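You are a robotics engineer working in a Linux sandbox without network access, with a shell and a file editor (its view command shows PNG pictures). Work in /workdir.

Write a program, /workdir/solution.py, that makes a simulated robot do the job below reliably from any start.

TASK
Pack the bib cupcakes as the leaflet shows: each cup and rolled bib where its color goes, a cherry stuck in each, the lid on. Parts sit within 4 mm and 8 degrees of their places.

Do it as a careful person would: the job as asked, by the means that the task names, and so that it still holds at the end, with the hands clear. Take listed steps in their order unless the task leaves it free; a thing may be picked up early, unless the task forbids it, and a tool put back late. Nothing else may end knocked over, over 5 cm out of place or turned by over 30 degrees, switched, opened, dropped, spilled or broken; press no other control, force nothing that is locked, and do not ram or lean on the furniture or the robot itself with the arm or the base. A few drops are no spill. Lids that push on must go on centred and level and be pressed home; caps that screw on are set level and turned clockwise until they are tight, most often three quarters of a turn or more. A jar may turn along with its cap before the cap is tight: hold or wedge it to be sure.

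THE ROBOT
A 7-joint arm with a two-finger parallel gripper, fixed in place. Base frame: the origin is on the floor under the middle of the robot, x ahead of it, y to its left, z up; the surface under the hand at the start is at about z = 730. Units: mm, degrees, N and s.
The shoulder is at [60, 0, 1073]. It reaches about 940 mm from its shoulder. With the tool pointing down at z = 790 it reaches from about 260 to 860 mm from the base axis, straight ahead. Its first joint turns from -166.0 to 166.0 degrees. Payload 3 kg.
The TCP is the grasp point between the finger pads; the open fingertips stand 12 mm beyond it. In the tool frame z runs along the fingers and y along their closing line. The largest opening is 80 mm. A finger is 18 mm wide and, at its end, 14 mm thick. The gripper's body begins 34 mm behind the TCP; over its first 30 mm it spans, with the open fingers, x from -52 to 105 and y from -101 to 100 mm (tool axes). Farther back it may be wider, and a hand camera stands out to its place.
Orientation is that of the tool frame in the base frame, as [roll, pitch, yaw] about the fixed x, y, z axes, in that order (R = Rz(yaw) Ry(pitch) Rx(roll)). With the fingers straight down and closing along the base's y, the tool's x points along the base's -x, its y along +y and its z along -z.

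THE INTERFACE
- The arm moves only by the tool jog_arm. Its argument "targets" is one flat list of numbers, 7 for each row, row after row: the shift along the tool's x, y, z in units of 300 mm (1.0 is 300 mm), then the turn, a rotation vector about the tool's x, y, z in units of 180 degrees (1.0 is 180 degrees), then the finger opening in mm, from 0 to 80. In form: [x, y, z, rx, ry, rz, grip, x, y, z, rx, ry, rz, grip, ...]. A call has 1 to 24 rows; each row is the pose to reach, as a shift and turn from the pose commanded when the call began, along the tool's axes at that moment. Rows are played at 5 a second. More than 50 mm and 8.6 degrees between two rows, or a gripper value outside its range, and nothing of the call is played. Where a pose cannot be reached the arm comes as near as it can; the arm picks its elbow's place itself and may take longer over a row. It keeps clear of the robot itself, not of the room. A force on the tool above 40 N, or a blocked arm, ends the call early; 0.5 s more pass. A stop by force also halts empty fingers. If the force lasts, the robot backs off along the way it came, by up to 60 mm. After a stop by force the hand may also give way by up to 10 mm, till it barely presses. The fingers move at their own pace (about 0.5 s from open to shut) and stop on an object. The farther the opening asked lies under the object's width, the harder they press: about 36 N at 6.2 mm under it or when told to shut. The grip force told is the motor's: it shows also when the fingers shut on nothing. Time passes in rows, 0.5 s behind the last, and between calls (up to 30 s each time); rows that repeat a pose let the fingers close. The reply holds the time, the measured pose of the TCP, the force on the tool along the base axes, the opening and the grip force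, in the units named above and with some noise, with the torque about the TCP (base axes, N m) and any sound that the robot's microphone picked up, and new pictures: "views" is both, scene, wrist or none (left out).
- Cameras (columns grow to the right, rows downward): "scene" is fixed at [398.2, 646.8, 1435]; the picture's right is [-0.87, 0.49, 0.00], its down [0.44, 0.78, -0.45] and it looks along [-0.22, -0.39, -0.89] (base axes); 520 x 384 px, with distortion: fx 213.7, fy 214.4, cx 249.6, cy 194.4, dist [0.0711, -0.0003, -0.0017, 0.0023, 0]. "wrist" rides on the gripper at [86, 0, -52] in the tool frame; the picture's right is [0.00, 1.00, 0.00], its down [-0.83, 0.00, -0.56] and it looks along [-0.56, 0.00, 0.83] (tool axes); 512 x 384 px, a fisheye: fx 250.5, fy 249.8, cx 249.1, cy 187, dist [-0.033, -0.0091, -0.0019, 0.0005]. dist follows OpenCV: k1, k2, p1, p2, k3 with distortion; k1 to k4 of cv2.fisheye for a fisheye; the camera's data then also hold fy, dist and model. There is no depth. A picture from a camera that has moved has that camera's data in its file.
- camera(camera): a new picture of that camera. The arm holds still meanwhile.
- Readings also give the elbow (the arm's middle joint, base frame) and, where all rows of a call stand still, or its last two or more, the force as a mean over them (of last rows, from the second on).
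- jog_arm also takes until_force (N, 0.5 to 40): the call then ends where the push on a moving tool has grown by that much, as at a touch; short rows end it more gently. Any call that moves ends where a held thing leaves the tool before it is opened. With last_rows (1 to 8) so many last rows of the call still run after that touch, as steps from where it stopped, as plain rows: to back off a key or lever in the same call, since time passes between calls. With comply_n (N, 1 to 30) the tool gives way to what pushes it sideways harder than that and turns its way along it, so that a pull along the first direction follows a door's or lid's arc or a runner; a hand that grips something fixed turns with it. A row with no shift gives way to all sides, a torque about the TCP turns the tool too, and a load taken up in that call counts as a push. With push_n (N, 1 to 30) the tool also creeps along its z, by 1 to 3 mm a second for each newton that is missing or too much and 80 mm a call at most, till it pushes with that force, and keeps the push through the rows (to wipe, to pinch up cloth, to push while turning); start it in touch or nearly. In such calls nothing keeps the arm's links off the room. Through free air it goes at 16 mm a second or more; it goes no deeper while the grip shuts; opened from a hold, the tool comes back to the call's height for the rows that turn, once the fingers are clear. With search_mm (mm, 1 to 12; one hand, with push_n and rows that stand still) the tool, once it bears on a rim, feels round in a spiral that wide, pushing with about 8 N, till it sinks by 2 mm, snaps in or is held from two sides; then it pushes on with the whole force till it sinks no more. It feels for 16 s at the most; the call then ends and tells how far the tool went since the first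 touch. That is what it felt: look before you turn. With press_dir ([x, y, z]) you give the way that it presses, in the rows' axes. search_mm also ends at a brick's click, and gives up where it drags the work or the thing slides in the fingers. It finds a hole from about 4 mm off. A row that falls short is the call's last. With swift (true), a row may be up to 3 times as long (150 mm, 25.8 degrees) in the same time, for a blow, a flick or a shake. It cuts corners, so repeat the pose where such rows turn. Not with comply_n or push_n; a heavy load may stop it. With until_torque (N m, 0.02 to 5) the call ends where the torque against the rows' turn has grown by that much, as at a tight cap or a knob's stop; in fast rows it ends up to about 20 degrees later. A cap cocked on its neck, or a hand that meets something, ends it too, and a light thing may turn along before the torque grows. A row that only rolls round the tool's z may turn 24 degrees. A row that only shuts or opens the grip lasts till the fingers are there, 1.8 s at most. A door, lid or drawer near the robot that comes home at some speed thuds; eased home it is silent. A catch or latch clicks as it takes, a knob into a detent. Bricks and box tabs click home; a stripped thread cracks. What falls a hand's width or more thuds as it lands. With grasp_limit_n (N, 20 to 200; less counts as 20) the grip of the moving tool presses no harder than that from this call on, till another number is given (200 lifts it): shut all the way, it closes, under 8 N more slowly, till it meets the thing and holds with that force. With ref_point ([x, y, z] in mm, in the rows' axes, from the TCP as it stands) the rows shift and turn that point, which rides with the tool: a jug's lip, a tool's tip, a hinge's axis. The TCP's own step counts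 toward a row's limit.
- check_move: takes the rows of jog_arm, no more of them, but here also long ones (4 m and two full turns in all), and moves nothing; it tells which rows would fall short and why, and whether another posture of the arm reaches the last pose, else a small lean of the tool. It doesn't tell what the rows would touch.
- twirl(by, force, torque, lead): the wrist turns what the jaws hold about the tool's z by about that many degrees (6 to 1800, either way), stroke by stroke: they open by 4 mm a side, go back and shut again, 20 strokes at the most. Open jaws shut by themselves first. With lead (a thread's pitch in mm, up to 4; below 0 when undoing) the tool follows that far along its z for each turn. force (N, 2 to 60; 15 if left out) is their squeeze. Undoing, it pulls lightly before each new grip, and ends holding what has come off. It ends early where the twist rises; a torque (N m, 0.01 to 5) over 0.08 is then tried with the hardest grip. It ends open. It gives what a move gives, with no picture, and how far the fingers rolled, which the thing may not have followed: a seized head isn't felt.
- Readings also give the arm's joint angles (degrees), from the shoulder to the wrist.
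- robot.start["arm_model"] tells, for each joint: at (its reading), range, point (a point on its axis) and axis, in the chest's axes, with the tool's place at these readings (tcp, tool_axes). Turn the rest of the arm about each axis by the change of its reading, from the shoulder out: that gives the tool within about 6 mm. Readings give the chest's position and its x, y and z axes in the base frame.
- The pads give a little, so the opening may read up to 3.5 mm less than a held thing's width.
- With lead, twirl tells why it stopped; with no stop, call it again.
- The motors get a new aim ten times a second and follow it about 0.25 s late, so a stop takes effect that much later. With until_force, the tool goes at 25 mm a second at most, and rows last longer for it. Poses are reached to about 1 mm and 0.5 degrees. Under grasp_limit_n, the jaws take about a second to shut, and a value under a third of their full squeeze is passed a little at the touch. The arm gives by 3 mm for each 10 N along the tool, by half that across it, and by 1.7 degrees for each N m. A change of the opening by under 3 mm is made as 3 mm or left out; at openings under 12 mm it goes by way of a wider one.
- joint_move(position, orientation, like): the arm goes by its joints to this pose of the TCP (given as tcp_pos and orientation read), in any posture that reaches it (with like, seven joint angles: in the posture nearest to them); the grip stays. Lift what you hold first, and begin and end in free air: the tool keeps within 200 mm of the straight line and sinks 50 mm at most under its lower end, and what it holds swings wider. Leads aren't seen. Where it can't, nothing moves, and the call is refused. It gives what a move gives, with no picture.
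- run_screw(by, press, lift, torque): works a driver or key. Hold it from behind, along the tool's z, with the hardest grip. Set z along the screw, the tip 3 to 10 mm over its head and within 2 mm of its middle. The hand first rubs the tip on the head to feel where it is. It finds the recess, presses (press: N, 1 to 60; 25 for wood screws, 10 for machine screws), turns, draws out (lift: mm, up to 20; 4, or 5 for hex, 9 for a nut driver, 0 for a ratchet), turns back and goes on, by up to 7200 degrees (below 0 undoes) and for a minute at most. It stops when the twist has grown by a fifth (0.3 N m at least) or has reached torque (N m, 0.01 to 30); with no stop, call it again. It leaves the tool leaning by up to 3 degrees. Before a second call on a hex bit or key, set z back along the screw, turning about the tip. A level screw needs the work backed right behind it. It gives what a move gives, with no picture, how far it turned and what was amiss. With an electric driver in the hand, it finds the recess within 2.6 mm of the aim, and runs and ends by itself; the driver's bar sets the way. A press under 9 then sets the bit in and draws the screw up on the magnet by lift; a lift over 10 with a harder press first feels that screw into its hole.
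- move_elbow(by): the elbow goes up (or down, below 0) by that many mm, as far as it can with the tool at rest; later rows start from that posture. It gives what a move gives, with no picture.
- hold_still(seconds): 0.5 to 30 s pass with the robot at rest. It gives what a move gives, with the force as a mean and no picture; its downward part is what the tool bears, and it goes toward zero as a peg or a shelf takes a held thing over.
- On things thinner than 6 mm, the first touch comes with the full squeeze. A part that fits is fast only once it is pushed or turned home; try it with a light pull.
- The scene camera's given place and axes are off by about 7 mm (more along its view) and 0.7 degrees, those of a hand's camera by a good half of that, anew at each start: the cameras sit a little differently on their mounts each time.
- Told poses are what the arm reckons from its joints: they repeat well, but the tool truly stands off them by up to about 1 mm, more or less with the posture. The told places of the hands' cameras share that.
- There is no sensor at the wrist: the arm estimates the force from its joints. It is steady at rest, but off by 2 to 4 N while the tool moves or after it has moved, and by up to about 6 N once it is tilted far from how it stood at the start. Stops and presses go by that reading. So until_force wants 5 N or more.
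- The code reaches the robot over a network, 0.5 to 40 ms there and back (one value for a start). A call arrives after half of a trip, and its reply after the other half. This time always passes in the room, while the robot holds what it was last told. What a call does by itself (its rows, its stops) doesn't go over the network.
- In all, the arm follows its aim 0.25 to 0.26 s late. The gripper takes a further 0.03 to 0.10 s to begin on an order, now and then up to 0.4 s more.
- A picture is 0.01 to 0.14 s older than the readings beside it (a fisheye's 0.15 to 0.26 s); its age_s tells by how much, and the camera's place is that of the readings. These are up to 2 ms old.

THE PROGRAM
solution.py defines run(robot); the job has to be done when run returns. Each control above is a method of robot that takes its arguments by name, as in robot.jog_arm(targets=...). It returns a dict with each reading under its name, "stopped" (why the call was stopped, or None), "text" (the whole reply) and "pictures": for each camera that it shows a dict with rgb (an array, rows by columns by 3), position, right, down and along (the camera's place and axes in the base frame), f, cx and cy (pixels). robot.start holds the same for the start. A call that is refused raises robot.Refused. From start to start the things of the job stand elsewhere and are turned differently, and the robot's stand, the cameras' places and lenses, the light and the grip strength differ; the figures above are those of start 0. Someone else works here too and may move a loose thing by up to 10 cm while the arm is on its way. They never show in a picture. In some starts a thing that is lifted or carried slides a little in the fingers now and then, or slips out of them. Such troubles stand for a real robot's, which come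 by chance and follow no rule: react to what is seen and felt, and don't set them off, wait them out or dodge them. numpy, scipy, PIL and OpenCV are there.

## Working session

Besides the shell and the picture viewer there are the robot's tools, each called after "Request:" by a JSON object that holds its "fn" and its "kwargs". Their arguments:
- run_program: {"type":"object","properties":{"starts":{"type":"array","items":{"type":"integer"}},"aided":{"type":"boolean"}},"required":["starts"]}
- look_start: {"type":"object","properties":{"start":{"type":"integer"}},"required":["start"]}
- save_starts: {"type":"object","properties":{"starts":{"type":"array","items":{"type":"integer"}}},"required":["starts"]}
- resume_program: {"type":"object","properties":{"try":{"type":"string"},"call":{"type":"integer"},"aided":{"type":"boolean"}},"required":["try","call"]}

Start 0 reads:
time_s: 0.0
tcp_pos: [391.9, 285.9, 1019.2]
orientation: [-180.0, 0.0, 179.9]
wrist_force: [0.0, 0.0, 0.0]
moment: [0.0, 0.0, 0.0]
gripper_width: 80.0
grasp_force: 0.0
joint angles: [40.2, -15.0, 0.5, 143.4, 0.2, 51.7, 40.6]
elbow: [57.8, -0.9, 1400.0]
chest position: [0.1, 0.1, 1072.9]
chest axes: [[1.0, 0.0, 0.0], [0.0, 1.0, 0.0], [0.0, 0.0, 1.0]]
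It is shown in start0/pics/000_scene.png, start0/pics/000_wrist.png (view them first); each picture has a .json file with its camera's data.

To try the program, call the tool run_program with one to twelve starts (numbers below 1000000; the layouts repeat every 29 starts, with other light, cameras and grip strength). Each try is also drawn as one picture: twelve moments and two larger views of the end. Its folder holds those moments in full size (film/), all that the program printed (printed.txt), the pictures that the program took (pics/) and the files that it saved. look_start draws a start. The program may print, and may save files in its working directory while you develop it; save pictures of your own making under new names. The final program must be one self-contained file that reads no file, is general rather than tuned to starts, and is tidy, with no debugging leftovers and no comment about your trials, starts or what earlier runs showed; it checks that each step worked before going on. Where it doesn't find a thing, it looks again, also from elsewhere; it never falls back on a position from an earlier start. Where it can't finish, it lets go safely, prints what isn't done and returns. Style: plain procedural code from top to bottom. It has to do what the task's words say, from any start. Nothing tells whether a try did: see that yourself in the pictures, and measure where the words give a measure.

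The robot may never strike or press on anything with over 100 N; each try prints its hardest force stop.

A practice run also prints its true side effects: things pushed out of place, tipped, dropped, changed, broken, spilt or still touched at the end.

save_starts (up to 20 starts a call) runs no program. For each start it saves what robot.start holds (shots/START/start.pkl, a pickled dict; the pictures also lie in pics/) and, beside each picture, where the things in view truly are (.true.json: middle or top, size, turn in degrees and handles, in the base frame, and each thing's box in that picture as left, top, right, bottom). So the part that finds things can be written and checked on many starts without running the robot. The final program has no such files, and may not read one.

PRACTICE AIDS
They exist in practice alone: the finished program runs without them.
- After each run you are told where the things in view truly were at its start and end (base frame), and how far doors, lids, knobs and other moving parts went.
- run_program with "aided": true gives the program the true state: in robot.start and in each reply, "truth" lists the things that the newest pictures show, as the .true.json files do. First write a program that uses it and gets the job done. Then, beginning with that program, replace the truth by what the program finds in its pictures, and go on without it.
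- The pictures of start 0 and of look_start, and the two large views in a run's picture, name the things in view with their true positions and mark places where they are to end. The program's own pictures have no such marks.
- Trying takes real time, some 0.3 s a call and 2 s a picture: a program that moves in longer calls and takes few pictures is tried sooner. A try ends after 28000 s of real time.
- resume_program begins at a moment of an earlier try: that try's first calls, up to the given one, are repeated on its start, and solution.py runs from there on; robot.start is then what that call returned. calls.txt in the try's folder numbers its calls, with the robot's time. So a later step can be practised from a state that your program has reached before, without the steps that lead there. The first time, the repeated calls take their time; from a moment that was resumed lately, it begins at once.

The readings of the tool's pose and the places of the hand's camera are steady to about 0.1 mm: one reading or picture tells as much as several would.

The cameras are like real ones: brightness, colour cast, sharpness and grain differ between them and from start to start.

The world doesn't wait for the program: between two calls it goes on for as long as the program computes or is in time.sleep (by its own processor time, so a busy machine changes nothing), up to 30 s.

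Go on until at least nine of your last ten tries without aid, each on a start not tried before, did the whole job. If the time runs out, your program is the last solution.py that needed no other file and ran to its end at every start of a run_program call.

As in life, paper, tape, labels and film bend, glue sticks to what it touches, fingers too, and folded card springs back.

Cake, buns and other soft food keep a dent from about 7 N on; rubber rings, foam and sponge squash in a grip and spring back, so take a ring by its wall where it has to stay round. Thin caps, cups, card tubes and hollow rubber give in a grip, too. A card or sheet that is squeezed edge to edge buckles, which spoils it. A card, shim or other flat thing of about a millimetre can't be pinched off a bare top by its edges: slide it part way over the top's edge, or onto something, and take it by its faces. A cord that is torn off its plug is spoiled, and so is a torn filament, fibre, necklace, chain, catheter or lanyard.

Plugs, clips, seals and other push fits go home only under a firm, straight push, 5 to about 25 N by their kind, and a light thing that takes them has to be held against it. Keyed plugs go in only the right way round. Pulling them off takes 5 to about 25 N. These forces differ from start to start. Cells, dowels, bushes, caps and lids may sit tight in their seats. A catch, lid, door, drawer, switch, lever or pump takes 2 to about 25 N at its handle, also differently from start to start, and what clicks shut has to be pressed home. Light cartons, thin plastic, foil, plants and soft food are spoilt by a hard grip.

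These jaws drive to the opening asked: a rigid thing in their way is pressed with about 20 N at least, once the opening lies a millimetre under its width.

```bash
cd /workdir; ls -laR . | head -50; cat start0/pics/*.json; nproc; free -g; python3 -c "import cv2, scipy, numpy; print(cv2.__version__, scipy.__version__, numpy.__version__)"; pip list 2>/dev/null
```

```text
.:
total 16
drwxr-xr-x  4 agent agent 4096 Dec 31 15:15 .
drwxr-xr-x 22 root  root  4096 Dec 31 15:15 ..
drwxr-xr-x  2 agent agent 4096 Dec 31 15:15 pics
drwxr-xr-x  3 agent agent 4096 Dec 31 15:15 start0

./pics:
total 8
drwxr-xr-x 2 agent agent 4096 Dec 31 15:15 .
drwxr-xr-x 4 agent agent 4096 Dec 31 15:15 ..

./start0:
total 12
drwxr-xr-x 3 agent agent 4096 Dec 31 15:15 .
drwxr-xr-x 4 agent agent 4096 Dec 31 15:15 ..
drwxr-xr-x 2 agent agent 4096 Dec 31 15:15 pics

./start0/pics:
total 624
drwxr-xr-x 2 agent agent   4096 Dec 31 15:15 .
drwxr-xr-x 3 agent agent   4096 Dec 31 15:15 ..
-rw-r--r-- 1 agent agent    272 Jan  1  1970 000_scene.json
-rw-r--r-- 1 agent agent 311676 Jan  1  1970 000_scene.png
-rw-r--r-- 1 agent agent    271 Jan  1  1970 000_wrist.json
-rw-r--r-- 1 agent agent 305068 Jan  1  1970 000_wrist.png
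{"position": [398.2, 646.8, 1435.0], "right": [-0.8706, 0.492, 0.0], "down": [0.44, 0.7786, -0.4474], "along": [-0.2201, -0.3896, -0.8943], "f": 213.7, "cx": 249.6, "cy": 194.4, "fy": 214.4, "dist": [0.0711, -0.0003, -0.0017, 0.0023, 0], "model": "radial", "age_s": 0.045}{"position": [305.0, 286.0, 1071.3], "right": [0.0032, 1.0, 0.0012], "down": [0.8274, -0.0033, 0.5616], "along": [0.5616, -0.0009, -0.8274], "f": 250.5, "cx": 249.1, "cy": 187.0, "fy": 249.8, "dist": [-0.033, -0.0091, -0.0019, 0.0005], "model": "fisheye", "age_s": 0.207}2
               total        used        free      shared  buff/cache   available
Mem:               3           0           3           0           0           3
Swap:              0           0           0
4.12.0 1.16.1 2.3.5
```

View /workdir/start0/pics/000_scene.png

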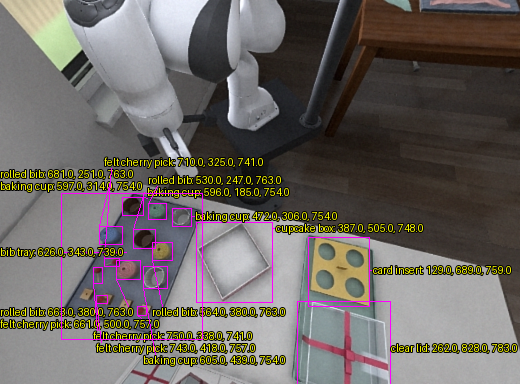

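View /workdir/start0/pics/000_wrist.png

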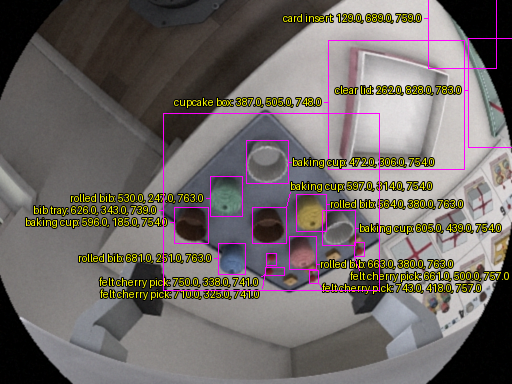

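Request:
{"fn": "save_starts", "kwargs": {"starts": [0,1,2,3,4,5,6,7,8,9,10,11,12,13,14,15,16,17,18,19]}}

```text
shots/0: start.pkl, pics/000_scene.true.json, pics/000_wrist.true.json
shots/1: start.pkl, pics/000_scene.true.json, pics/000_wrist.true.json
shots/2: start.pkl, pics/000_scene.true.json, pics/000_wrist.true.json
shots/3: start.pkl, pics/000_scene.true.json, pics/000_wrist.true.json
shots/4: start.pkl, pics/000_scene.true.json, pics/000_wrist.true.json
shots/5: start.pkl, pics/000_scene.true.json, pics/000_wrist.true.json
shots/6: start.pkl, pics/000_scene.true.json, pics/000_wrist.true.json
shots/7: start.pkl, pics/000_scene.true.json, pics/000_wrist.true.json
shots/8: start.pkl, pics/000_scene.true.json, pics/000_wrist.true.json
shots/9: start.pkl, pics/000_scene.true.json, pics/000_wrist.true.json
shots/10: start.pkl, pics/000_scene.true.json, pics/000_wrist.true.json
shots/11: start.pkl, pics/000_scene.true.json, pics/000_wrist.true.json
shots/12: start.pkl, pics/000_scene.true.json, pics/000_wrist.true.json
shots/13: start.pkl, pics/000_scene.true.json, pics/000_wrist.true.json
shots/14: start.pkl, pics/000_scene.true.json, pics/000_wrist.true.json
shots/15: start.pkl, pics/000_scene.true.json, pics/000_wrist.true.json
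shots/16: start.pkl, pics/000_scene.true.json, pics/000_wrist.true.json
shots/17: start.pkl, pics/000_scene.true.json, pics/000_wrist.true.json
shots/18: start.pkl, pics/000_scene.true.json, pics/000_wrist.true.json
shots/19: start.pkl, pics/000_scene.true.json, pics/000_wrist.true.json
```

Request:
{"fn": "look_start", "kwargs": {"start": 1}}

```text
time_s: 0.0
tcp_pos: [236.3, 344.3, 998.8]
orientation: [180.0, 0.0, -180.0]
wrist_force: [0.0, 0.0, 0.0]
moment: [0.0, 0.0, 0.0]
gripper_width: 80.0
grasp_force: 0.0
joint angles: [61.8, -22.5, 1.1, 153.6, 0.5, 48.8, 62.5]
elbow: [37.9, -39.2, 1397.1]
chest position: [0.1, -0.1, 1073.0]
chest axes: [[1.0, 0.0, 0.0], [0.0, 1.0, 0.0], [0.0, 0.0, 1.0]]
pictures: runs/002_start1/pics/000_scene.png, runs/002_start1/pics/000_wrist.png
```

```bash
cd /workdir; ls -R shots/0; cat shots/0/pics/000_scene.true.json; echo; cat shots/0/pics/000_wrist.true.json; python3 -c "
import pickle
s=pickle.load(open('shots/0/start.pkl','rb'))
for k,v in s.items():
    if k!='pictures': print(k,':',v)
for k,v in s['pictures'].items():
    print(k,{a:(b if a!='rgb' else b.shape) for a,b in v.items()})
"
```

```text
shots/0:
pics
start.pkl

shots/0/pics:
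000_scene.json
000_scene.png
000_scene.true.json
000_wrist.json
000_wrist.png
000_wrist.true.json
{"time_s": 0.0, "things": [{"name": "cupcake box", "centre": [387.0, 505.0, 748.0], "size": [169.0, 169.0, 36.0], "yaw": 91.0, "tilt": 0, "foot_top_z": [730.0, 766.0], "box": [196, 222, 272, 302]}, {"name": "card insert", "centre": [129.0, 689.0, 759.0], "size": [154.0, 154.0, 48.0], "yaw": -44.0, "tilt": 0, "foot_top_z": [735.0, 783.0], "box": [308, 237, 369, 306]}, {"name": "clear lid", "centre": [262.0, 828.0, 783.0], "size": [169.0, 169.0, 96.0], "yaw": -44.0, "tilt": 0, "foot_top_z": [735.0, 831.0], "box": [297, 301, 390, 393]}, {"name": "baking cup", "centre": [472.0, 306.0, 754.0], "size": [56.0, 56.0, 38.0], "yaw": -45.0, "tilt": 0, "foot_top_z": [735.0, 773.0], "box": [172, 208, 191, 226]}, {"name": "rolled bib", "centre": [663.0, 380.0, 763.0], "size": [48.0, 47.0, 56.0], "yaw": -45.0, "tilt": 0, "foot_top_z": [735.0, 791.0], "box": [116, 260, 140, 279]}, {"name": "felt cherry pick", "centre": [661.0, 500.0, 757.0], "size": [18.0, 17.0, 43.0], "yaw": -45.0, "tilt": 3, "foot_top_z": [734.0, 779.0], "box": [137, 306, 146, 315]}, {"name": "baking cup", "centre": [596.0, 185.0, 754.0], "size": [56.0, 56.0, 38.0], "yaw": 56.0, "tilt": 0, "foot_top_z": [735.0, 773.0], "box": [122, 197, 143, 215]}, {"name": "rolled bib", "centre": [564.0, 380.0, 763.0], "size": [48.0, 47.0, 56.0], "yaw": 27.0, "tilt": 0, "foot_top_z": [735.0, 791.0], "box": [152, 242, 172, 260]}, {"name": "felt cherry pick", "centre": [750.0, 338.0, 741.0], "size": [18.0, 17.0, 43.0], "yaw": -16.0, "tilt": 78, "foot_top_z": [728.0, 754.0], "box": [93, 267, 102, 283]}, {"name": "baking cup", "centre": [597.0, 314.0, 754.0], "size": [56.0, 56.0, 38.0], "yaw": -45.0, "tilt": 0, "foot_top_z": [735.0, 773.0],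 "box": [133, 229, 155, 248]}, {"name": "rolled bib", "centre": [530.0, 247.0, 763.0], "size": [48.0, 47.0, 56.0], "yaw": 95.0, "tilt": 0, "foot_top_z": [735.0, 791.0], "box": [148, 203, 166, 219]}, {"name": "felt cherry pick", "centre": [743.0, 418.0, 757.0], "size": [18.0, 17.0, 43.0], "yaw": -45.0, "tilt": 3, "foot_top_z": [734.0, 779.0], "box": [96, 295, 107, 303]}, {"name": "baking cup", "centre": [605.0, 439.0, 754.0], "size": [56.0, 56.0, 38.0], "yaw": -45.0, "tilt": 0, "foot_top_z": [735.0, 773.0], "box": [143, 266, 167, 288]}, {"name": "rolled bib", "centre": [681.0, 251.0, 763.0], "size": [48.0, 47.0, 56.0], "yaw": -177.0, "tilt": 0, "foot_top_z": [735.0, 791.0], "box": [99, 226, 122, 244]}, {"name": "felt cherry pick", "centre": [710.0, 325.0, 741.0], "size": [18.0, 17.0, 43.0], "yaw": -103.0, "tilt": 78, "foot_top_z": [728.0, 754.0], "box": [104, 258, 119, 266]}, {"name": "bib tray", "centre": [626.0, 343.0, 739.0], "size": [260.0, 370.0, 19.0], "yaw": -45.0, "tilt": 0, "foot_top_z": [730.0, 749.0], "box": [61, 193, 202, 339]}]}
{"time_s": 0.0, "things": [{"name": "cupcake box", "centre": [387.0, 505.0, 748.0], "size": [169.0, 169.0, 36.0], "yaw": 91.0, "tilt": 0, "foot_top_z": [730.0, 766.0], "box": [328, 40, 464, 169]}, {"name": "card insert", "centre": [129.0, 689.0, 759.0], "size": [154.0, 154.0, 48.0], "yaw": -44.0, "tilt": 0, "foot_top_z": [735.0, 783.0], "box": [428, -33, 496, 68]}, {"name": "clear lid", "centre": [262.0, 828.0, 783.0], "size": [169.0, 169.0, 96.0], "yaw": -44.0, "tilt": 0, "foot_top_z": [735.0, 831.0], "box": [468, 38, 514, 147]}, {"name": "baking cup", "centre": [472.0, 306.0, 754.0], "size": [56.0, 56.0, 38.0], "yaw": -45.0, "tilt": 0, "foot_top_z": [735.0, 773.0], "box": [246, 140, 288, 183]}, {"name": "rolled bib", "centre": [663.0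, 380.0, 763.0], "size": [48.0, 47.0, 56.0], "yaw": -45.0, "tilt": 0, "foot_top_z": [735.0, 791.0], "box": [289, 236, 316, 269]}, {"name": "felt cherry pick", "centre": [661.0, 500.0, 757.0], "size": [18.0, 17.0, 43.0], "yaw": -45.0, "tilt": 3, "foot_top_z": [734.0, 779.0], "box": [354, 242, 364, 256]}, {"name": "baking cup", "centre": [596.0, 185.0, 754.0], "size": [56.0, 56.0, 38.0], "yaw": 56.0, "tilt": 0, "foot_top_z": [735.0, 773.0], "box": [174, 207, 208, 243]}, {"name": "rolled bib", "centre": [564.0, 380.0, 763.0], "size": [48.0, 47.0, 56.0], "yaw": 27.0, "tilt": 0, "foot_top_z": [735.0, 791.0], "box": [296, 194, 326, 231]}, {"name": "felt cherry pick", "centre": [750.0, 338.0, 741.0], "size": [18.0, 17.0, 43.0], "yaw": -16.0, "tilt": 78, "foot_top_z": [728.0, 754.0], "box": [265, 267, 284, 275]}, {"name": "baking cup", "centre": [597.0, 314.0, 754.0], "size": [56.0, 56.0, 38.0], "yaw": -45.0, "tilt": 0, "foot_top_z": [735.0, 773.0], "box": [252, 207, 286, 243]}, {"name": "rolled bib", "centre": [530.0, 247.0, 763.0], "size": [48.0, 47.0, 56.0], "yaw": 95.0, "tilt": 0, "foot_top_z": [735.0, 791.0], "box": [210, 176, 242, 216]}, {"name": "felt cherry pick", "centre": [743.0, 418.0, 757.0], "size": [18.0, 17.0, 43.0], "yaw": -45.0, "tilt": 3, "foot_top_z": [734.0, 779.0], "box": [309, 270, 318, 283]}, {"name": "baking cup", "centre": [605.0, 439.0, 754.0], "size": [56.0, 56.0, 38.0], "yaw": -45.0, "tilt": 0, "foot_top_z": [735.0, 773.0], "box": [322, 210, 355, 245]}, {"name": "rolled bib", "centre": [681.0, 251.0, 763.0], "size": [48.0, 47.0, 56.0], "yaw": -177.0, "tilt": 0, "foot_top_z": [735.0, 791.0], "box": [218, 243, 245, 274]}, {"name": "felt cherry pick", "centre": [710.0, 325.0, 741.0], "size": [18.0, 17.0, 43.0], "yaw": -103.0, "tilt": 78, "foot_top_z": [728.0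, 754.0], "box": [266, 253, 276, 265]}, {"name": "bib tray", "centre": [626.0, 343.0, 739.0], "size": [260.0, 370.0, 19.0], "yaw": -45.0, "tilt": 0, "foot_top_z": [730.0, 749.0], "box": [163, 113, 379, 290]}]}stopped : None
text : time_s: 0.0
tcp_pos: [391.9, 285.9, 1019.2]
orientation: [-180.0, 0.0, 179.9]
wrist_force: [0.0, 0.0, 0.0]
moment: [0.0, 0.0, 0.0]
gripper_width: 80.0
grasp_force: 0.0
joint angles: [40.2, -15.0, 0.5, 143.4, 0.2, 51.7, 40.6]
elbow: [57.8, -0.9, 1400.0]
chest position: [0.1, 0.1, 1072.9]
chest axes: [[1.0, 0.0, 0.0], [0.0, 1.0, 0.0], [0.0, 0.0, 1.0]]
time_s : 0.0
tcp_pos : [391.9, 285.9, 1019.2]
orientation : [-180.0, 0.0, 179.9]
wrist_force : [0.0, 0.0, 0.0]
moment : [0.0, 0.0, 0.0]
gripper_width : 80.0
grasp_force : 0.0
joint angles : [40.2, -15.0, 0.5, 143.4, 0.2, 51.7, 40.6]
elbow : [57.8, -0.9, 1400.0]
chest position : [0.1, 0.1, 1072.9]
chest axes : [[1.0, 0.0, 0.0], [0.0, 1.0, 0.0], [0.0, 0.0, 1.0]]
arm_model : {'at': [40.23, -15.04, 0.49, 143.37, 0.22, 51.68, 40.64], 'range': [[-164.0, 164.0], [-99.0, 99.0], [-164.0, 164.0], [6.0, 174.0], [-164.0, 164.0], [-33.0, 179.0], [-209.0, 119.0]], 'point': [[60.0, 0.0, 0.0], [60.0, 0.0, 0.0], [-2.6, -53.0, 305.2], [57.8, -1.0, 326.6], [325.2, 228.6, 153.2], [325.2, 228.6, 153.2], [391.9, 285.9, 46.2]], 'axis': [[0.0, 0.0, 1.0], [-0.6459, 0.7634, 0.0], [-0.1981, -0.1676, 0.9657], [-0.6522, 0.7581, -0.0022], [0.5956, 0.5106, -0.6201], [-0.6504, 0.7596, 0.0008], [-0.0005, 0.0006, -1.0]], 'slides': [False, False, False, False, False, False, False], 'tcp': [391.9, 285.9, -53.8], 'tool_axes': [[-1.0, 0.0012, 0.0005], [0.0012, 1.0, 0.0006], [-0.0005, 0.0006, -1.0]]}
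scene {'position': array([ 398.2,  646.8, 1435. ]), 'right': array([-0.8706,  0.492 ,  0.    ]), 'down': array([ 0.44  ,  0.7786, -0.4474]), 'along': array([-0.2201, -0.3896, -0.8943]), 'f': 213.7, 'cx': 249.6, 'cy': 194.4, 'fy': 214.4, 'dist': array([ 0.0711, -0.0003, -0.0017,  0.0023,  0.    ]), 'model': 'radial', 'age_s': 0.045, 'rgb': (384, 520, 3)}
wrist {'position': array([ 305. ,  286. , 1071.3]), 'right': array([0.0032, 1.    , 0.0012]), 'down': array([ 0.8274, -0.0033,  0.5616]), 'along': array([ 0.5616, -0.0009, -0.8274]), 'f': 250.5, 'cx': 249.1, 'cy': 187.0, 'fy': 249.8, 'dist': array([-0.033 , -0.0091, -0.0019,  0.0005]), 'model': 'fisheye', 'age_s': 0.207, 'rgb': (384, 512, 3)}
```

View /workdir/runs/002_start1/pics/000_scene.png

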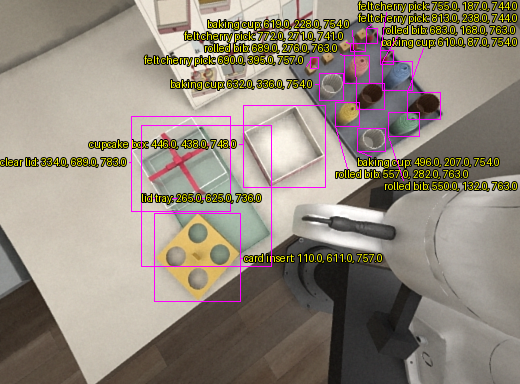

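View /workdir/runs/002_start1/pics/000_wrist.png

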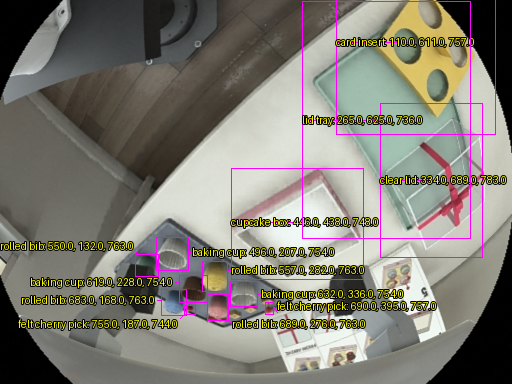

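Request:
{"fn": "save_starts", "kwargs": {"starts": [20,21,22,23,24,25,26,27,28]}}

```text
shots/20: start.pkl, pics/000_scene.true.json, pics/000_wrist.true.json
shots/21: start.pkl, pics/000_scene.true.json, pics/000_wrist.true.json
shots/22: start.pkl, pics/000_scene.true.json, pics/000_wrist.true.json
shots/23: start.pkl, pics/000_scene.true.json, pics/000_wrist.true.json
shots/24: start.pkl, pics/000_scene.true.json, pics/000_wrist.true.json
shots/25: start.pkl, pics/000_scene.true.json, pics/000_wrist.true.json
shots/26: start.pkl, pics/000_scene.true.json, pics/000_wrist.true.json
shots/27: start.pkl, pics/000_scene.true.json, pics/000_wrist.true.json
shots/28: start.pkl, pics/000_scene.true.json, pics/000_wrist.true.json
```

```bash
cd /workdir; mkdir -p dev; cat > dev/tab.py <<'E'
import json,pickle,numpy as np,cv2,os
for s in range(29):
    if not os.path.exists(f'shots/{s}'): continue
    st=pickle.load(open(f'shots/{s}/start.pkl','rb'))
    th={}
    for c in('scene','wrist'):
        for t in json.load(open(f'shots/{s}/pics/000_{c}.true.json'))['things']:
            th[(t['name'],tuple(t['centre']))]=t
    print(s,'tcp',st['tcp_pos'],st['orientation'],'chest',st['chest position'],'scene',st['pictures']['scene']['position'])
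    for k in sorted(th):
        t=th[k]
        if t['name'] in('baking cup','rolled bib') : continue
        print('   ',t['name'],t['centre'],t['size'],t['yaw'],t['tilt'],t['foot_top_z'], 'r=%d'%np.hypot(*t['centre'][:2]))
E
python3 dev/tab.py | head -120
```

```text
0 tcp [391.9, 285.9, 1019.2] [-180.0, 0.0, 179.9] chest [0.1, 0.1, 1072.9] scene [ 398.2  646.8 1435. ]
    bib tray [626.0, 343.0, 739.0] [260.0, 370.0, 19.0] -45.0 0 [730.0, 749.0] r=713
    card insert [129.0, 689.0, 759.0] [154.0, 154.0, 48.0] -44.0 0 [735.0, 783.0] r=700
    clear lid [262.0, 828.0, 783.0] [169.0, 169.0, 96.0] -44.0 0 [735.0, 831.0] r=868
    cupcake box [387.0, 505.0, 748.0] [169.0, 169.0, 36.0] 91.0 0 [730.0, 766.0] r=636
    felt cherry pick [661.0, 500.0, 757.0] [18.0, 17.0, 43.0] -45.0 3 [734.0, 779.0] r=828
    felt cherry pick [710.0, 325.0, 741.0] [18.0, 17.0, 43.0] -103.0 78 [728.0, 754.0] r=780
    felt cherry pick [743.0, 418.0, 757.0] [18.0, 17.0, 43.0] -45.0 3 [734.0, 779.0] r=852
    felt cherry pick [750.0, 338.0, 741.0] [18.0, 17.0, 43.0] -16.0 78 [728.0, 754.0] r=822
1 tcp [236.3, 344.3, 998.8] [180.0, 0.0, -180.0] chest [0.1, -0.1, 1073.0] scene [ 221.   500.2 1274.2]
    card insert [110.0, 611.0, 757.0] [154.0, 154.0, 48.0] 58.0 2 [730.0, 783.0] r=620
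    clear lid [334.0, 689.0, 783.0] [169.0, 169.0, 96.0] -47.0 0 [735.0, 831.0] r=765
    cupcake box [446.0, 438.0, 748.0] [169.0, 169.0, 36.0] 128.0 0 [730.0, 766.0] r=625
    felt cherry pick [690.0, 395.0, 757.0] [18.0, 17.0, 43.0] -47.0 3 [734.0, 779.0] r=795
    felt cherry pick [755.0, 187.0, 744.0] [18.0, 17.0, 43.0] -121.0 92 [735.0, 754.0] r=777
    felt cherry pick [772.0, 271.0, 741.0] [18.0, 17.0, 43.0] -176.0 78 [728.0, 754.0] r=818
    felt cherry pick [813.0, 238.0, 744.0] [18.0, 17.0, 43.0] -114.0 93 [735.0, 754.0] r=847
    lid tray [265.0, 625.0, 736.0] [200.0, 370.0, 13.0] -47.0 0 [730.0, 743.0] r=678
2 tcp [375.5, 415.1, 1002.9] [-180.0, 0.0, 180.0] chest [-0.0, 0.1, 1073.0] scene [ 397.5  648.4 1435.2]
    bib tray [626.0, 343.0, 739.0] [260.0, 370.0, 19.0] -45.0 0 [730.0, 749.0] r=713
    card insert [123.0, 687.0, 759.0] [154.0, 154.0, 48.0] -53.0 0 [735.0, 783.0] r=697
    clear lid [277.0, 802.0, 783.0] [169.0, 169.0, 96.0] -53.0 0 [735.0, 831.0] r=848
    cupcake box [377.0, 544.0, 748.0] [169.0, 169.0, 36.0] 170.0 0 [730.0, 766.0] r=661
    felt cherry pick [620.0, 496.0, 741.0] [18.0, 17.0, 43.0] 134.0 78 [728.0, 754.0] r=793
    felt cherry pick [686.0, 434.0, 741.0] [18.0, 17.0, 43.0] -143.0 78 [728.0, 754.0] r=811
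    felt cherry pick [699.0, 302.0, 741.0] [18.0, 17.0, 43.0] 176.0 78 [728.0, 754.0] r=761
    felt cherry pick [734.0, 375.0, 741.0] [18.0, 17.0, 43.0] -133.0 78 [728.0, 754.0] r=824
3 tcp [200.6, 464.3, 996.1] [180.0, 0.0, 180.0] chest [-0.0, 0.0, 1073.0] scene [ 399.9  648.2 1434.8]
    card insert [88.0, 643.0, 759.0] [154.0, 154.0, 48.0] -50.0 0 [735.0, 783.0] r=648
    clear lid [237.0, 766.0, 783.0] [169.0, 169.0, 96.0] -50.0 0 [735.0, 831.0] r=801
    cupcake box [332.0, 527.0, 748.0] [169.0, 169.0, 36.0] 40.0 0 [730.0, 766.0] r=622
    felt cherry pick [590.0, 500.0, 757.0] [18.0, 17.0, 43.0] -45.0 3 [734.0, 779.0] r=773
    felt cherry pick [631.0, 458.0, 757.0] [18.0, 17.0, 43.0] -45.0 3 [734.0, 779.0] r=779
    felt cherry pick [662.0, 341.0, 741.0] [18.0, 17.0, 43.0] 123.0 78 [728.0, 754.0] r=744
    felt cherry pick [672.0, 418.0, 757.0] [18.0, 17.0, 43.0] -45.0 3 [734.0, 779.0] r=791
    lid tray [164.0, 706.0, 736.0] [200.0, 370.0, 13.0] -50.0 0 [730.0, 743.0] r=724
4 tcp [69.2, 515.8, 1006.8] [179.9, 0.1, -180.0] chest [0.1, -0.0, 1073.0] scene [ 400.6  646.5 1433.8]
    card insert [95.0, 718.0, 759.0] [154.0, 154.0, 48.0] -52.0 0 [735.0, 783.0] r=724
    clear lid [248.0, 837.0, 783.0] [169.0, 169.0, 96.0] -52.0 0 [735.0, 831.0] r=872
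    cupcake box [344.0, 576.0, 748.0] [169.0, 169.0, 36.0] -106.0 0 [730.0, 766.0] r=670
    felt cherry pick [663.0, 443.0, 741.0] [18.0, 17.0, 43.0] 43.0 78 [728.0, 754.0] r=797
    felt cherry pick [664.0, 337.0, 741.0] [18.0, 17.0, 43.0] 114.0 78 [728.0, 754.0] r=744
    felt cherry pick [725.0, 325.0, 741.0] [18.0, 17.0, 43.0] 124.0 78 [728.0, 754.0] r=794
    felt cherry pick [745.0, 361.0, 741.0] [18.0, 17.0, 43.0] 39.0 78 [728.0, 754.0] r=827
    lid tray [173.0, 779.0, 736.0] [200.0, 370.0, 13.0] -52.0 0 [730.0, 743.0] r=797
5 tcp [392.0, 285.9, 982.6] [-180.0, 0.0, 180.0] chest [0.1, 0.1, 1072.9] scene [ 399.   646.7 1435.4]
    bib tray [661.0, 378.0, 739.0] [260.0, 370.0, 19.0] -45.0 0 [730.0, 749.0] r=761
    card insert [172.0, 700.0, 759.0] [154.0, 154.0, 48.0] -44.0 0 [735.0, 783.0] r=720
    clear lid [306.0, 839.0, 783.0] [169.0, 169.0, 96.0] -44.0 0 [735.0, 831.0] r=893
    cupcake box [368.0, 553.0, 748.0] [169.0, 169.0, 36.0] 107.0 0 [730.0, 766.0] r=664
    felt cherry pick [682.0, 511.0, 741.0] [18.0, 17.0, 43.0] 53.0 78 [728.0, 754.0] r=852
    felt cherry pick [713.0, 475.0, 741.0] [18.0, 17.0, 43.0] 6.0 78 [728.0, 754.0] r=856
    felt cherry pick [743.0, 437.0, 741.0] [18.0, 17.0, 43.0] -174.0 78 [728.0, 754.0] r=861
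    felt cherry pick [768.0, 372.0, 741.0] [18.0, 17.0, 43.0] 165.0 78 [728.0, 754.0] r=853
6 tcp [360.5, 131.7, 1068.8] [180.0, 0.0, 180.0] chest [0.1, 0.0, 1073.0] scene [  53.1  647.7 1435.6]
    bib tray [520.0, 308.0, 739.0] [260.0, 370.0, 19.0] -45.0 0 [730.0, 749.0] r=604
    card insert [30.0, 619.0, 759.0] [154.0, 154.0, 48.0] -45.0 0 [735.0, 783.0] r=619
    clear lid [166.0, 756.0, 783.0] [169.0, 169.0, 96.0] -45.0 0 [735.0, 831.0] r=774
    cupcake box [281.0, 506.0, 748.0] [169.0, 169.0, 36.0] 133.0 0 [730.0, 766.0] r=578
    felt cherry pick [582.0, 268.0, 741.0] [18.0, 17.0, 43.0] 170.0 78 [728.0, 754.0] r=640
    felt cherry pick [596.0, 423.0, 757.0] [18.0, 17.0, 43.0] -45.0 3 [734.0, 779.0] r=730
    felt cherry pick [637.0, 382.0, 757.0] [18.0, 17.0, 43.0] -45.0 3 [734.0, 779.0] r=742
    felt cherry pick [678.0, 341.0, 757.0] [18.0, 17.0, 43.0] -45.0 3 [734.0, 779.0] r=758
7 tcp [472.8, -108.1, 990.2] [180.0, 0.0, -180.0] chest [0.1, 0.1, 1073.1] scene [ 224.9  498.5 1436. ]
    bib tray [635.0, -100.0, 739.0] [260.0, 370.0, 19.0] -90.0 0 [730.0, 749.0] r=642
    card insert [509.0, 468.0, 759.0] [154.0, 154.0, 48.0] -90.0 0 [735.0, 783.0] r=691
    clear lid [702.0, 467.0, 783.0] [169.0, 169.0, 96.0] -90.0 0 [735.0, 831.0] r=843
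    cupcake box [596.0, 178.0, 748.0] [169.0, 169.0, 36.0] -99.0 0 [730.0, 766.0] r=622
    felt cherry pick [669.0, -84.0, 741.0] [18.0, 17.0, 43.0] 122.0 78 [728.0, 754.0] r=674
    felt cherry pick [671.0, -9.0, 741.0] [18.0, 17.0, 43.0] -75.0 78 [728.0, 754.0] r=671
    felt cherry pick [712.0, -85.0, 741.0] [18.0, 17.0, 43.0] 133.0 78 [728.0, 754.0] r=717
    felt cherry pick [726.0, -206.0, 741.0] [18.0, 17.0, 43.0] 65.0 78 [728.0, 754.0] r=754
8 tcp [439.8, 170.6, 1059.3] [-180.0, 0.0, 179.9] chest [0.0, 0.1, 1072.9] scene [ 400.4  646.4 1434.5]
    bib tray [626.0, 272.0, 739.0] [260.0, 370.0, 19.0] -45.0 0 [730.0, 749.0] r=682
    card insert [136.0, 614.0, 759.0] [154.0, 154.0, 48.0] -45.0 0 [735.0, 783.0] r=628
    clear lid [274.0, 749.0, 783.0] [169.0, 169.0, 96.0] -45.0 0 [735.0, 831.0] r=797
    cupcake box [408.0, 425.0, 748.0] [169.0, 169.0, 36.0] -146.0 0 [730.0, 766.0] r=589
    felt cherry pick [661.0, 429.0, 757.0] [18.0, 17.0, 43.0] -45.0 3 [734.0, 779.0] r=788
    felt cherry pick [671.0, 180.0, 741.0] [18.0, 17.0, 43.0] -79.0 78 [728.0, 754.0] r=694
    felt cherry pick [702.0, 388.0, 757.0] [18.0, 17.0, 43.0] -45.0 3 [734.0, 779.0] r=802
    felt cherry pick [743.0, 347.0, 757.0] [18.0, 17.0, 43.0] -45.0 3 [734.0, 779.0] r=820
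9 tcp [530.4, 81.0, 998.9] [-180.0, -0.1, -179.8] chest [0.0, -0.1, 1073.1] scene [ 220.6  498.1 1434.5]
    bib tray [626.0, 343.0, 739.0] [260.0, 370.0, 19.0] -45.0 0 [730.0, 749.0] r=713
    card insert [130.0, 644.0, 757.0] [154.0, 154.0, 48.0] 128.0 2 [730.0, 783.0] r=656
    clear lid [286.0, 803.0, 783.0] [169.0, 169.0, 96.0] -44.0 0 [735.0, 831.0] r=852
    cupcake box [402.0, 569.0, 748.0] [169.0, 169.0, 36.0] 67.0 0 [730.0, 766.0] r=696
    felt cherry pick [457.0, 331.0, 741.0] [18.0, 17.0, 43.0] 133.0 78 [728.0, 754.0] r=564
    felt cherry pick [661.0, 500.0, 757.0] [18.0, 17.0, 43.0] -45.0 3 [734.0, 779.0] r=828
    felt cherry pick [743.0, 418.0, 757.0] [18.0, 17.0, 43.0] -45.0 3 [734.0, 779.0] r=852
    felt cherry pick [784.0, 376.0, 757.0] [18.0, 17.0, 43.0] -45.0 3 [734.0, 779.0] r=869
10 tcp [389.8, 288.6, 1049.0] [-180.0, 0.0, -180.0] chest [0.2, -0.1, 1073.0] scene [  52.9  647.7 1434.5]
    bib tray [555.0, 343.0, 739.0] [260.0, 370.0, 19.0] -45.0 0 [730.0, 749.0] r=652
    card insert [66.0, 679.0, 759.0] [154.0, 154.0, 48.0] -41.0 0 [735.0, 783.0] r=682
    clear lid [193.0, 824.0, 783.0] [169.0, 169.0, 96.0] -41.0 0 [735.0, 831.0] r=846
    cupcake box [307.0, 570.0, 748.0] [169.0, 169.0, 36.0] 149.0 0 [730.0, 766.0] r=647
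    felt cherry pick [612.0, 316.0, 741.0] [18.0, 17.0, 43.0] 117.0 78 [728.0, 754.0] r=688
    felt cherry pick [652.0, 333.0, 741.0] [18.0, 17.0, 43.0] -130.0 78 [728.0, 754.0] r=732
    felt cherry pick [674.0, 306.0, 741.0] [18.0, 17.0, 43.0] 108.0 78 [728.0, 754.0] r=740
11 tcp [333.8, -246.4, 995.2] [179.9, 0.0, -179.9] chest [-0.0, 0.1, 1072.9] scene [ 401.  -497.7 1434.1]
    bib tray [635.0, -200.0, 739.0] [260.0, 370.0, 19.0] -90.0 0 [730.0, 749.0] r=665
    card insert [518.0, 361.0, 759.0] [154.0, 154.0, 48.0] -94.0 0 [735.0, 783.0] r=631
    clear lid [711.0, 348.0, 783.0] [169.0, 169.0, 96.0] -94.0 0 [735.0, 831.0] r=791
    cupcake box [625.0, 108.0, 748.0] [169.0, 169.0, 36.0] -71.0 0 [730.0, 766.0] r=634
    felt cherry pick [580.0, -293.0, 741.0] [18.0, 17.0, 43.0] -60.0 78 [728.0, 754.0] r=649
    felt cherry pick [770.0, -172.0, 757.0] [18.0, 17.0, 43.0] -90.0 3 [734.0, 779.0] r=788
    felt cherry pick [770.0, -114.0, 757.0] [18.0, 17.0, 43.0] -90.0 3 [734.0, 779.0] r=778
12 tcp [507.2, 236.4, 990.6] [-180.0, 0.0, 179.9] chest [0.2, 0.2, 1072.8] scene [ 221.8  648.1 1435.1]
    bib tray [626.0, 343.0, 739.0] [260.0, 370.0, 19.0] -45.0 0 [730.0, 749.0] r=713
    card insert [128.0, 693.0, 759.0] [154.0, 154.0, 48.0] -47.0 0 [735.0, 783.0] r=704
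    clear lid [269.0, 826.0, 783.0] [169.0, 169.0, 96.0] -47.0 0 [735.0, 831.0] r=868
    cupcake box [378.0, 548.0, 748.0] [169.0, 169.0, 36.0] -46.0 0 [730.0, 766.0] r=665
    felt cherry pick [661.0, 499.0, 757.0] [18.0, 17.0, 43.0] -45.0 3 [734.0, 779.0] r=828
    felt cherry pick [702.0, 458.0, 757.0] [18.0, 17.0, 43.0] -45.0 3 [734.0, 779.0] r=838
    felt cherry pick [718.0, 338.0, 741.0] [18.0, 17.0, 43.0] -79.0 78 [728.0, 754.0] r=793
    felt cherry pick [748.0, 373.0, 741.0] [18.0, 17.0, 43.0] 173.0 78 [728.0, 754.0] r=835
13 tcp [463.3, -67.6, 973.7] [-180.0, 0.0, -180.0] chest [0.0, -0.3, 1072.9] scene [ 400.1  497.3 1435.1]
    bib tray [674.0, 215.0, 739.0] [260.0, 370.0, 19.0] -46.0 0 [730.0, 749.0] r=707
    card insert [181.0, 518.0, 757.0] [154.0, 154.0, 48.0] 142.0 2 [730.0, 783.0] r=548
    clear lid [332.0, 699.0, 783.0] [169.0, 169.0, 96.0] -45.0 0 [735.0, 831.0] r=773
    cupcake box [484.0, 450.0, 748.0] [169.0, 169.0, 36.0] -95.0 0 [730.0, 766.0] r=660
```

```bash
cd /workdir; python3 dev/tab.py | tail -n +121 | grep -v cherry; cat > dev/mont.py <<'E'
import pickle,numpy as np,cv2
for cam in('scene','wrist'):
  for part in range(4):
    ims=[]
    for s in range(part*9,part*9+9):
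        if s<29:
            im=pickle.load(open(f'shots/{s}/start.pkl','rb'))['pictures'][cam]['rgb'][:,:,::-1].copy()
            im=cv2.copyMakeBorder(im,0,384-im.shape[0] if im.shape[0]<384 else 0,0,max(0,520-im.shape[1]),0)[:384,:520].copy()
            cv2.putText(im,str(s),(5,20),0,.7,(0,255,255),2)
        else: im=np.zeros((384,520,3),np.uint8)
        ims.append(im)
    cv2.imwrite(f'dev/m_{cam}{part}.png',np.vstack([np.hstack(ims[i*3:i*3+3]) for i in range(3)]))
for s in range(29):
    st=pickle.load(open(f'shots/{s}/start.pkl','rb'))
    print(s,[(c,p['rgb'].shape,p['f'],p['cx'],p['cy'],p['model']) for c,p in st['pictures'].items()])
E
python3 dev/mont.py
```

```text
14 tcp [368.1, 394.2, 1011.4] [180.0, 0.0, 180.0] chest [-0.0, 0.1, 1073.0] scene [ 399.9 -493.7 1437. ]
    bib cupcake leaflet [603.0, 646.0, 863.0] [420.0, 193.0, 265.0] -46.0 0 [730.0, 995.0] r=883
    card insert [121.0, 555.0, 759.0] [154.0, 154.0, 48.0] -50.0 0 [735.0, 783.0] r=568
    clear lid [268.0, 679.0, 783.0] [169.0, 169.0, 96.0] -50.0 0 [735.0, 831.0] r=729
    cupcake box [364.0, 362.0, 748.0] [169.0, 169.0, 36.0] -19.0 0 [730.0, 766.0] r=513
15 tcp [361.1, 428.0, 1019.9] [179.9, 0.0, -179.9] chest [0.0, 0.3, 1073.0] scene [ 400.   498.9 1434.2]
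    bib cupcake leaflet [649.0, 620.0, 863.0] [420.0, 193.0, 265.0] -44.0 0 [730.0, 995.0] r=897
    card insert [132.0, 603.0, 759.0] [154.0, 154.0, 48.0] -39.0 0 [735.0, 783.0] r=617
    clear lid [254.0, 752.0, 783.0] [169.0, 169.0, 96.0] -39.0 0 [735.0, 831.0] r=793
    cupcake box [403.0, 481.0, 748.0] [169.0, 169.0, 36.0] 102.0 0 [730.0, 766.0] r=627
16 tcp [433.3, -53.2, 1063.0] [-180.0, 0.0, -180.0] chest [-0.0, -0.0, 1073.0] scene [  53.8  647.6 1435.5]
    card insert [107.0, 708.0, 759.0] [154.0, 154.0, 48.0] -52.0 0 [735.0, 783.0] r=716
    clear lid [259.0, 828.0, 783.0] [169.0, 169.0, 96.0] -52.0 0 [735.0, 831.0] r=867
    cupcake box [374.0, 527.0, 748.0] [169.0, 169.0, 36.0] 163.0 0 [730.0, 766.0] r=646
17 tcp [514.2, -5.3, 979.6] [-180.0, -0.1, 179.9] chest [-0.0, -0.0, 1073.0] scene [ 399.5  497.3 1434.6]
    bib tray [615.0, 346.0, 739.0] [260.0, 370.0, 19.0] -45.0 0 [730.0, 749.0] r=705
    card insert [135.0, 633.0, 757.0] [154.0, 154.0, 48.0] 145.0 2 [730.0, 783.0] r=647
    clear lid [286.0, 805.0, 783.0] [169.0, 169.0, 96.0] -45.0 0 [735.0, 831.0] r=854
    cupcake box [417.0, 574.0, 748.0] [169.0, 169.0, 36.0] 99.0 0 [730.0, 766.0] r=709
18 tcp [339.8, 441.0, 1066.5] [-180.0, 0.0, 180.0] chest [0.0, 0.0, 1073.0] scene [ 401.   649.2 1433.8]
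    card insert [78.0, 724.0, 757.0] [154.0, 154.0, 48.0] -126.0 2 [730.0, 783.0] r=728
    clear lid [292.0, 793.0, 783.0] [169.0, 169.0, 96.0] -46.0 0 [735.0, 831.0] r=845
    cupcake box [404.0, 549.0, 748.0] [169.0, 169.0, 36.0] 71.0 0 [730.0, 766.0] r=681
19 tcp [454.8, 242.1, 1007.2] [180.0, 0.0, 180.0] chest [-0.0, -0.1, 1072.9] scene [ 402.4 -495.8 1436.3]
    card insert [568.0, 389.0, 759.0] [154.0, 154.0, 48.0] -91.0 0 [735.0, 783.0] r=688
    clear lid [761.0, 384.0, 783.0] [169.0, 169.0, 96.0] -91.0 0 [735.0, 831.0] r=852
    cupcake box [712.0, 94.0, 748.0] [169.0, 169.0, 36.0] -169.0 0 [730.0, 766.0] r=718
    lid tray [667.0, 386.0, 736.0] [200.0, 370.0, 13.0] -91.0 0 [730.0, 743.0] r=770
20 tcp [507.4, -6.7, 1011.9] [180.0, 0.0, -180.0] chest [-0.0, 0.2, 1073.2] scene [ 400.1  497.  1435.3]
    bib tray [603.0, 280.0, 739.0] [260.0, 370.0, 19.0] -50.0 0 [730.0, 749.0] r=664
    card insert [140.0, 605.0, 759.0] [154.0, 154.0, 48.0] -51.0 0 [735.0, 783.0] r=620
    clear lid [290.0, 726.0, 783.0] [169.0, 169.0, 96.0] -51.0 0 [735.0, 831.0] r=781
    cupcake box [407.0, 495.0, 748.0] [169.0, 169.0, 36.0] -34.0 0 [730.0, 766.0] r=640
21 tcp [423.6, 257.2, 995.8] [-180.0, 0.0, -180.0] chest [0.0, 0.1, 1072.9] scene [ 221.4  647.5 1434.2]
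    bib tray [555.0, 343.0, 739.0] [260.0, 370.0, 19.0] -45.0 0 [730.0, 749.0] r=652
    card insert [19.0, 727.0, 757.0] [154.0, 154.0, 48.0] 48.0 2 [730.0, 783.0] r=727
    clear lid [209.0, 805.0, 783.0] [169.0, 169.0, 96.0] -38.0 0 [735.0, 831.0] r=831
    cupcake box [368.0, 540.0, 748.0] [169.0, 169.0, 36.0] 114.0 0 [730.0, 766.0] r=653
22 tcp [373.0, 309.9, 1014.3] [-179.9, 0.0, -179.9] chest [-0.0, 0.1, 1073.3] scene [ 397.8  500.3 1435. ]
    bib tray [590.0, 378.0, 739.0] [260.0, 370.0, 19.0] -45.0 0 [730.0, 749.0] r=700
    card insert [100.0, 693.0, 759.0] [154.0, 154.0, 48.0] -45.0 0 [735.0, 783.0] r=700
    clear lid [238.0, 829.0, 783.0] [169.0, 169.0, 96.0] -45.0 0 [735.0, 831.0] r=862
    cupcake box [357.0, 578.0, 748.0] [169.0, 169.0, 36.0] 115.0 0 [730.0, 766.0] r=679
23 tcp [479.6, 74.1, 992.5] [-180.0, 0.0, 180.0] chest [-0.1, 0.1, 1072.9] scene [ 401.1  497.1 1428.1]
    bib tray [697.0, 272.0, 739.0] [260.0, 370.0, 19.0] -45.0 0 [730.0, 749.0] r=748
    card insert [233.0, 582.0, 757.0] [154.0, 154.0, 48.0] 49.0 2 [730.0, 783.0] r=626
    clear lid [323.0, 751.0, 783.0] [169.0, 169.0, 96.0] -45.0 0 [735.0, 831.0] r=817
    cupcake box [488.0, 506.0, 748.0] [169.0, 169.0, 36.0] -150.0 0 [730.0, 766.0] r=702
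24 tcp [404.3, 214.1, 1000.7] [-180.0, 0.0, -180.0] chest [-0.0, 0.3, 1073.1] scene [ 220.6  498.3 1434.3]
    bib tray [555.0, 414.0, 739.0] [260.0, 370.0, 19.0] -45.0 0 [730.0, 749.0] r=692
    card insert [74.0, 725.0, 759.0] [154.0, 154.0, 48.0] -49.0 0 [735.0, 783.0] r=728
    clear lid [220.0, 851.0, 783.0] [169.0, 169.0, 96.0] -49.0 0 [735.0, 831.0] r=878
    cupcake box [370.0, 614.0, 748.0] [169.0, 169.0, 36.0] -173.0 0 [730.0, 766.0] r=716
25 tcp [266.9, 491.1, 1036.2] [180.0, 0.0, -180.0] chest [-0.1, 0.2, 1073.0] scene [ 220.6  647.5 1435.1]
    card insert [214.0, 606.0, 759.0] [154.0, 154.0, 48.0] -48.0 0 [735.0, 783.0] r=642
    clear lid [357.0, 735.0, 783.0] [169.0, 169.0, 96.0] -48.0 0 [735.0, 831.0] r=817
    cupcake box [484.0, 499.0, 748.0] [169.0, 169.0, 36.0] -157.0 0 [730.0, 766.0] r=695
    lid tray [287.0, 672.0, 736.0] [200.0, 370.0, 13.0] -48.0 0 [730.0, 743.0] r=730
26 tcp [61.7, 525.2, 1055.1] [-180.0, 0.0, -180.0] chest [0.0, -0.1, 1073.0] scene [ 397.7  500.1 1435. ]
    card insert [110.0, 704.0, 759.0] [154.0, 154.0, 48.0] -50.0 0 [735.0, 783.0] r=712
    clear lid [259.0, 827.0, 783.0] [169.0, 169.0, 96.0] -50.0 0 [735.0, 831.0] r=866
    cupcake box [374.0, 534.0, 748.0] [169.0, 169.0, 36.0] 52.0 0 [730.0, 766.0] r=651
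    lid tray [186.0, 767.0, 736.0] [200.0, 370.0, 13.0] -50.0 0 [730.0, 743.0] r=789
27 tcp [404.9, 267.4, 1068.8] [-180.0, 0.0, 180.0] chest [-0.0, 0.0, 1073.0] scene [  55.1  648.  1276.3]
    card insert [249.0, 641.0, 759.0] [154.0, 154.0, 48.0] -42.0 0 [735.0, 783.0] r=687
    clear lid [378.0, 785.0, 783.0] [169.0, 169.0, 96.0] -42.0 0 [735.0, 831.0] r=871
    cupcake box [479.0, 521.0, 748.0] [169.0, 169.0, 36.0] -137.0 0 [730.0, 766.0] r=707
28 tcp [467.8, 92.5, 1004.2] [-180.0, 0.0, -179.9] chest [-0.1, 0.2, 1073.2] scene [ 398.6  647.1 1434.3]
    bib tray [671.0, 365.0, 739.0] [260.0, 370.0, 19.0] -46.0 0 [730.0, 749.0] r=763
    card insert [139.0, 717.0, 757.0] [154.0, 154.0, 48.0] 64.0 2 [730.0, 783.0] r=730
    clear lid [332.0, 841.0, 783.0] [169.0, 169.0, 96.0] -45.0 0 [735.0, 831.0] r=904
    cupcake box [485.0, 597.0, 748.0] [169.0, 169.0, 36.0] -135.0 0 [730.0, 766.0] r=769
0 [('scene', (384, 520, 3), 213.7, 249.6, 194.4, 'radial'), ('wrist', (384, 512, 3), 250.5, 249.1, 187.0, 'fisheye')]
1 [('scene', (384, 520, 3), 191.5, 249.6, 194.4, 'radial'), ('wrist', (384, 512, 3), 250.5, 249.1, 187.0, 'fisheye')]
2 [('scene', (384, 520, 3), 185.4, 249.6, 194.4, 'radial'), ('wrist', (384, 512, 3), 250.5, 249.1, 187.0, 'fisheye')]
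3 [('scene', (384, 520, 3), 255.2, 249.6, 194.4, 'radial'), ('wrist', (384, 512, 3), 250.5, 249.1, 187.0, 'fisheye')]
4 [('scene', (384, 520, 3), 210.1, 249.6, 194.4, 'radial'), ('wrist', (384, 512, 3), 250.5, 249.1, 187.0, 'fisheye')]
5 [('scene', (384, 520, 3), 189.4, 249.6, 194.4, 'radial'), ('wrist', (384, 512, 3), 250.5, 249.1, 187.0, 'fisheye')]
6 [('scene', (384, 520, 3), 184.6, 249.6, 194.4, 'radial'), ('wrist', (384, 512, 3), 250.5, 249.1, 187.0, 'fisheye')]
7 [('scene', (384, 520, 3), 229.4, 249.6, 194.4, 'radial'), ('wrist', (384, 512, 3), 250.5, 249.1, 187.0, 'fisheye')]
8 [('scene', (384, 520, 3), 183.8, 249.6, 194.4, 'radial'), ('wrist', (384, 512, 3), 250.5, 249.1, 187.0, 'fisheye')]
9 [('scene', (384, 520, 3), 161.2, 249.6, 194.4, 'radial'), ('wrist', (384, 512, 3), 250.5, 249.1, 187.0, 'fisheye')]
10 [('scene', (384, 520, 3), 188.8, 249.6, 194.4, 'radial'), ('wrist', (384, 512, 3), 250.5, 249.1, 187.0, 'fisheye')]
11 [('scene', (384, 520, 3), 175.9, 249.6, 194.4, 'radial'), ('wrist', (384, 512, 3), 250.5, 249.1, 187.0, 'fisheye')]
12 [('scene', (384, 520, 3), 180.1, 249.6, 194.4, 'radial'), ('wrist', (384, 512, 3), 250.5, 249.1, 187.0, 'fisheye')]
13 [('scene', (384, 520, 3), 172.0, 249.6, 194.4, 'radial'), ('wrist', (384, 512, 3), 250.5, 249.1, 187.0, 'fisheye')]
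14 [('scene', (384, 520, 3), 240.3, 249.6, 194.4, 'radial'), ('wrist', (384, 512, 3), 250.5, 249.1, 187.0, 'fisheye')]
15 [('scene', (384, 520, 3), 200.6, 249.6, 194.4, 'radial'), ('wrist', (384, 512, 3), 250.5, 249.1, 187.0, 'fisheye')]
16 [('scene', (384, 520, 3), 171.0, 249.6, 194.4, 'radial'), ('wrist', (384, 512, 3), 250.5, 249.1, 187.0, 'fisheye')]
17 [('scene', (384, 520, 3), 161.9, 249.6, 194.4, 'radial'), ('wrist', (384, 512, 3), 250.5, 249.1, 187.0, 'fisheye')]
18 [('scene', (384, 520, 3), 164.0, 249.6, 194.4, 'radial'), ('wrist', (384, 512, 3), 250.5, 249.1, 187.0, 'fisheye')]
19 [('scene', (384, 520, 3), 215.8, 249.6, 194.4, 'radial'), ('wrist', (384, 512, 3), 250.5, 249.1, 187.0, 'fisheye')]
20 [('scene', (384, 520, 3), 161.2, 249.6, 194.4, 'radial'), ('wrist', (384, 512, 3), 250.5, 249.1, 187.0, 'fisheye')]
21 [('scene', (384, 520, 3), 173.0, 249.6, 194.4, 'radial'), ('wrist', (384, 512, 3), 250.5, 249.1, 187.0, 'fisheye')]
22 [('scene', (384, 520, 3), 161.2, 249.6, 194.4, 'radial'), ('wrist', (384, 512, 3), 250.5, 249.1, 187.0, 'fisheye')]
23 [('scene', (384, 520, 3), 165.7, 249.6, 194.4, 'radial'), ('wrist', (384, 512, 3), 250.5, 249.1, 187.0, 'fisheye')]
24 [('scene', (384, 520, 3), 188.3, 249.6, 194.4, 'radial'), ('wrist', (384, 512, 3), 250.5, 249.1, 187.0, 'fisheye')]
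25 [('scene', (384, 520, 3), 230.2, 249.6, 194.4, 'radial'), ('wrist', (384, 512, 3), 250.5, 249.1, 187.0, 'fisheye')]
26 [('scene', (384, 520, 3), 161.2, 249.6, 194.4, 'radial'), ('wrist', (384, 512, 3), 250.5, 249.1, 187.0, 'fisheye')]
27 [('scene', (384, 520, 3), 187.6, 249.6, 194.4, 'radial'), ('wrist', (384, 512, 3), 250.5, 249.1, 187.0, 'fisheye')]
28 [('scene', (384, 520, 3), 196.2, 249.6, 194.4, 'radial'), ('wrist', (384, 512, 3), 250.5, 249.1, 187.0, 'fisheye')]
```

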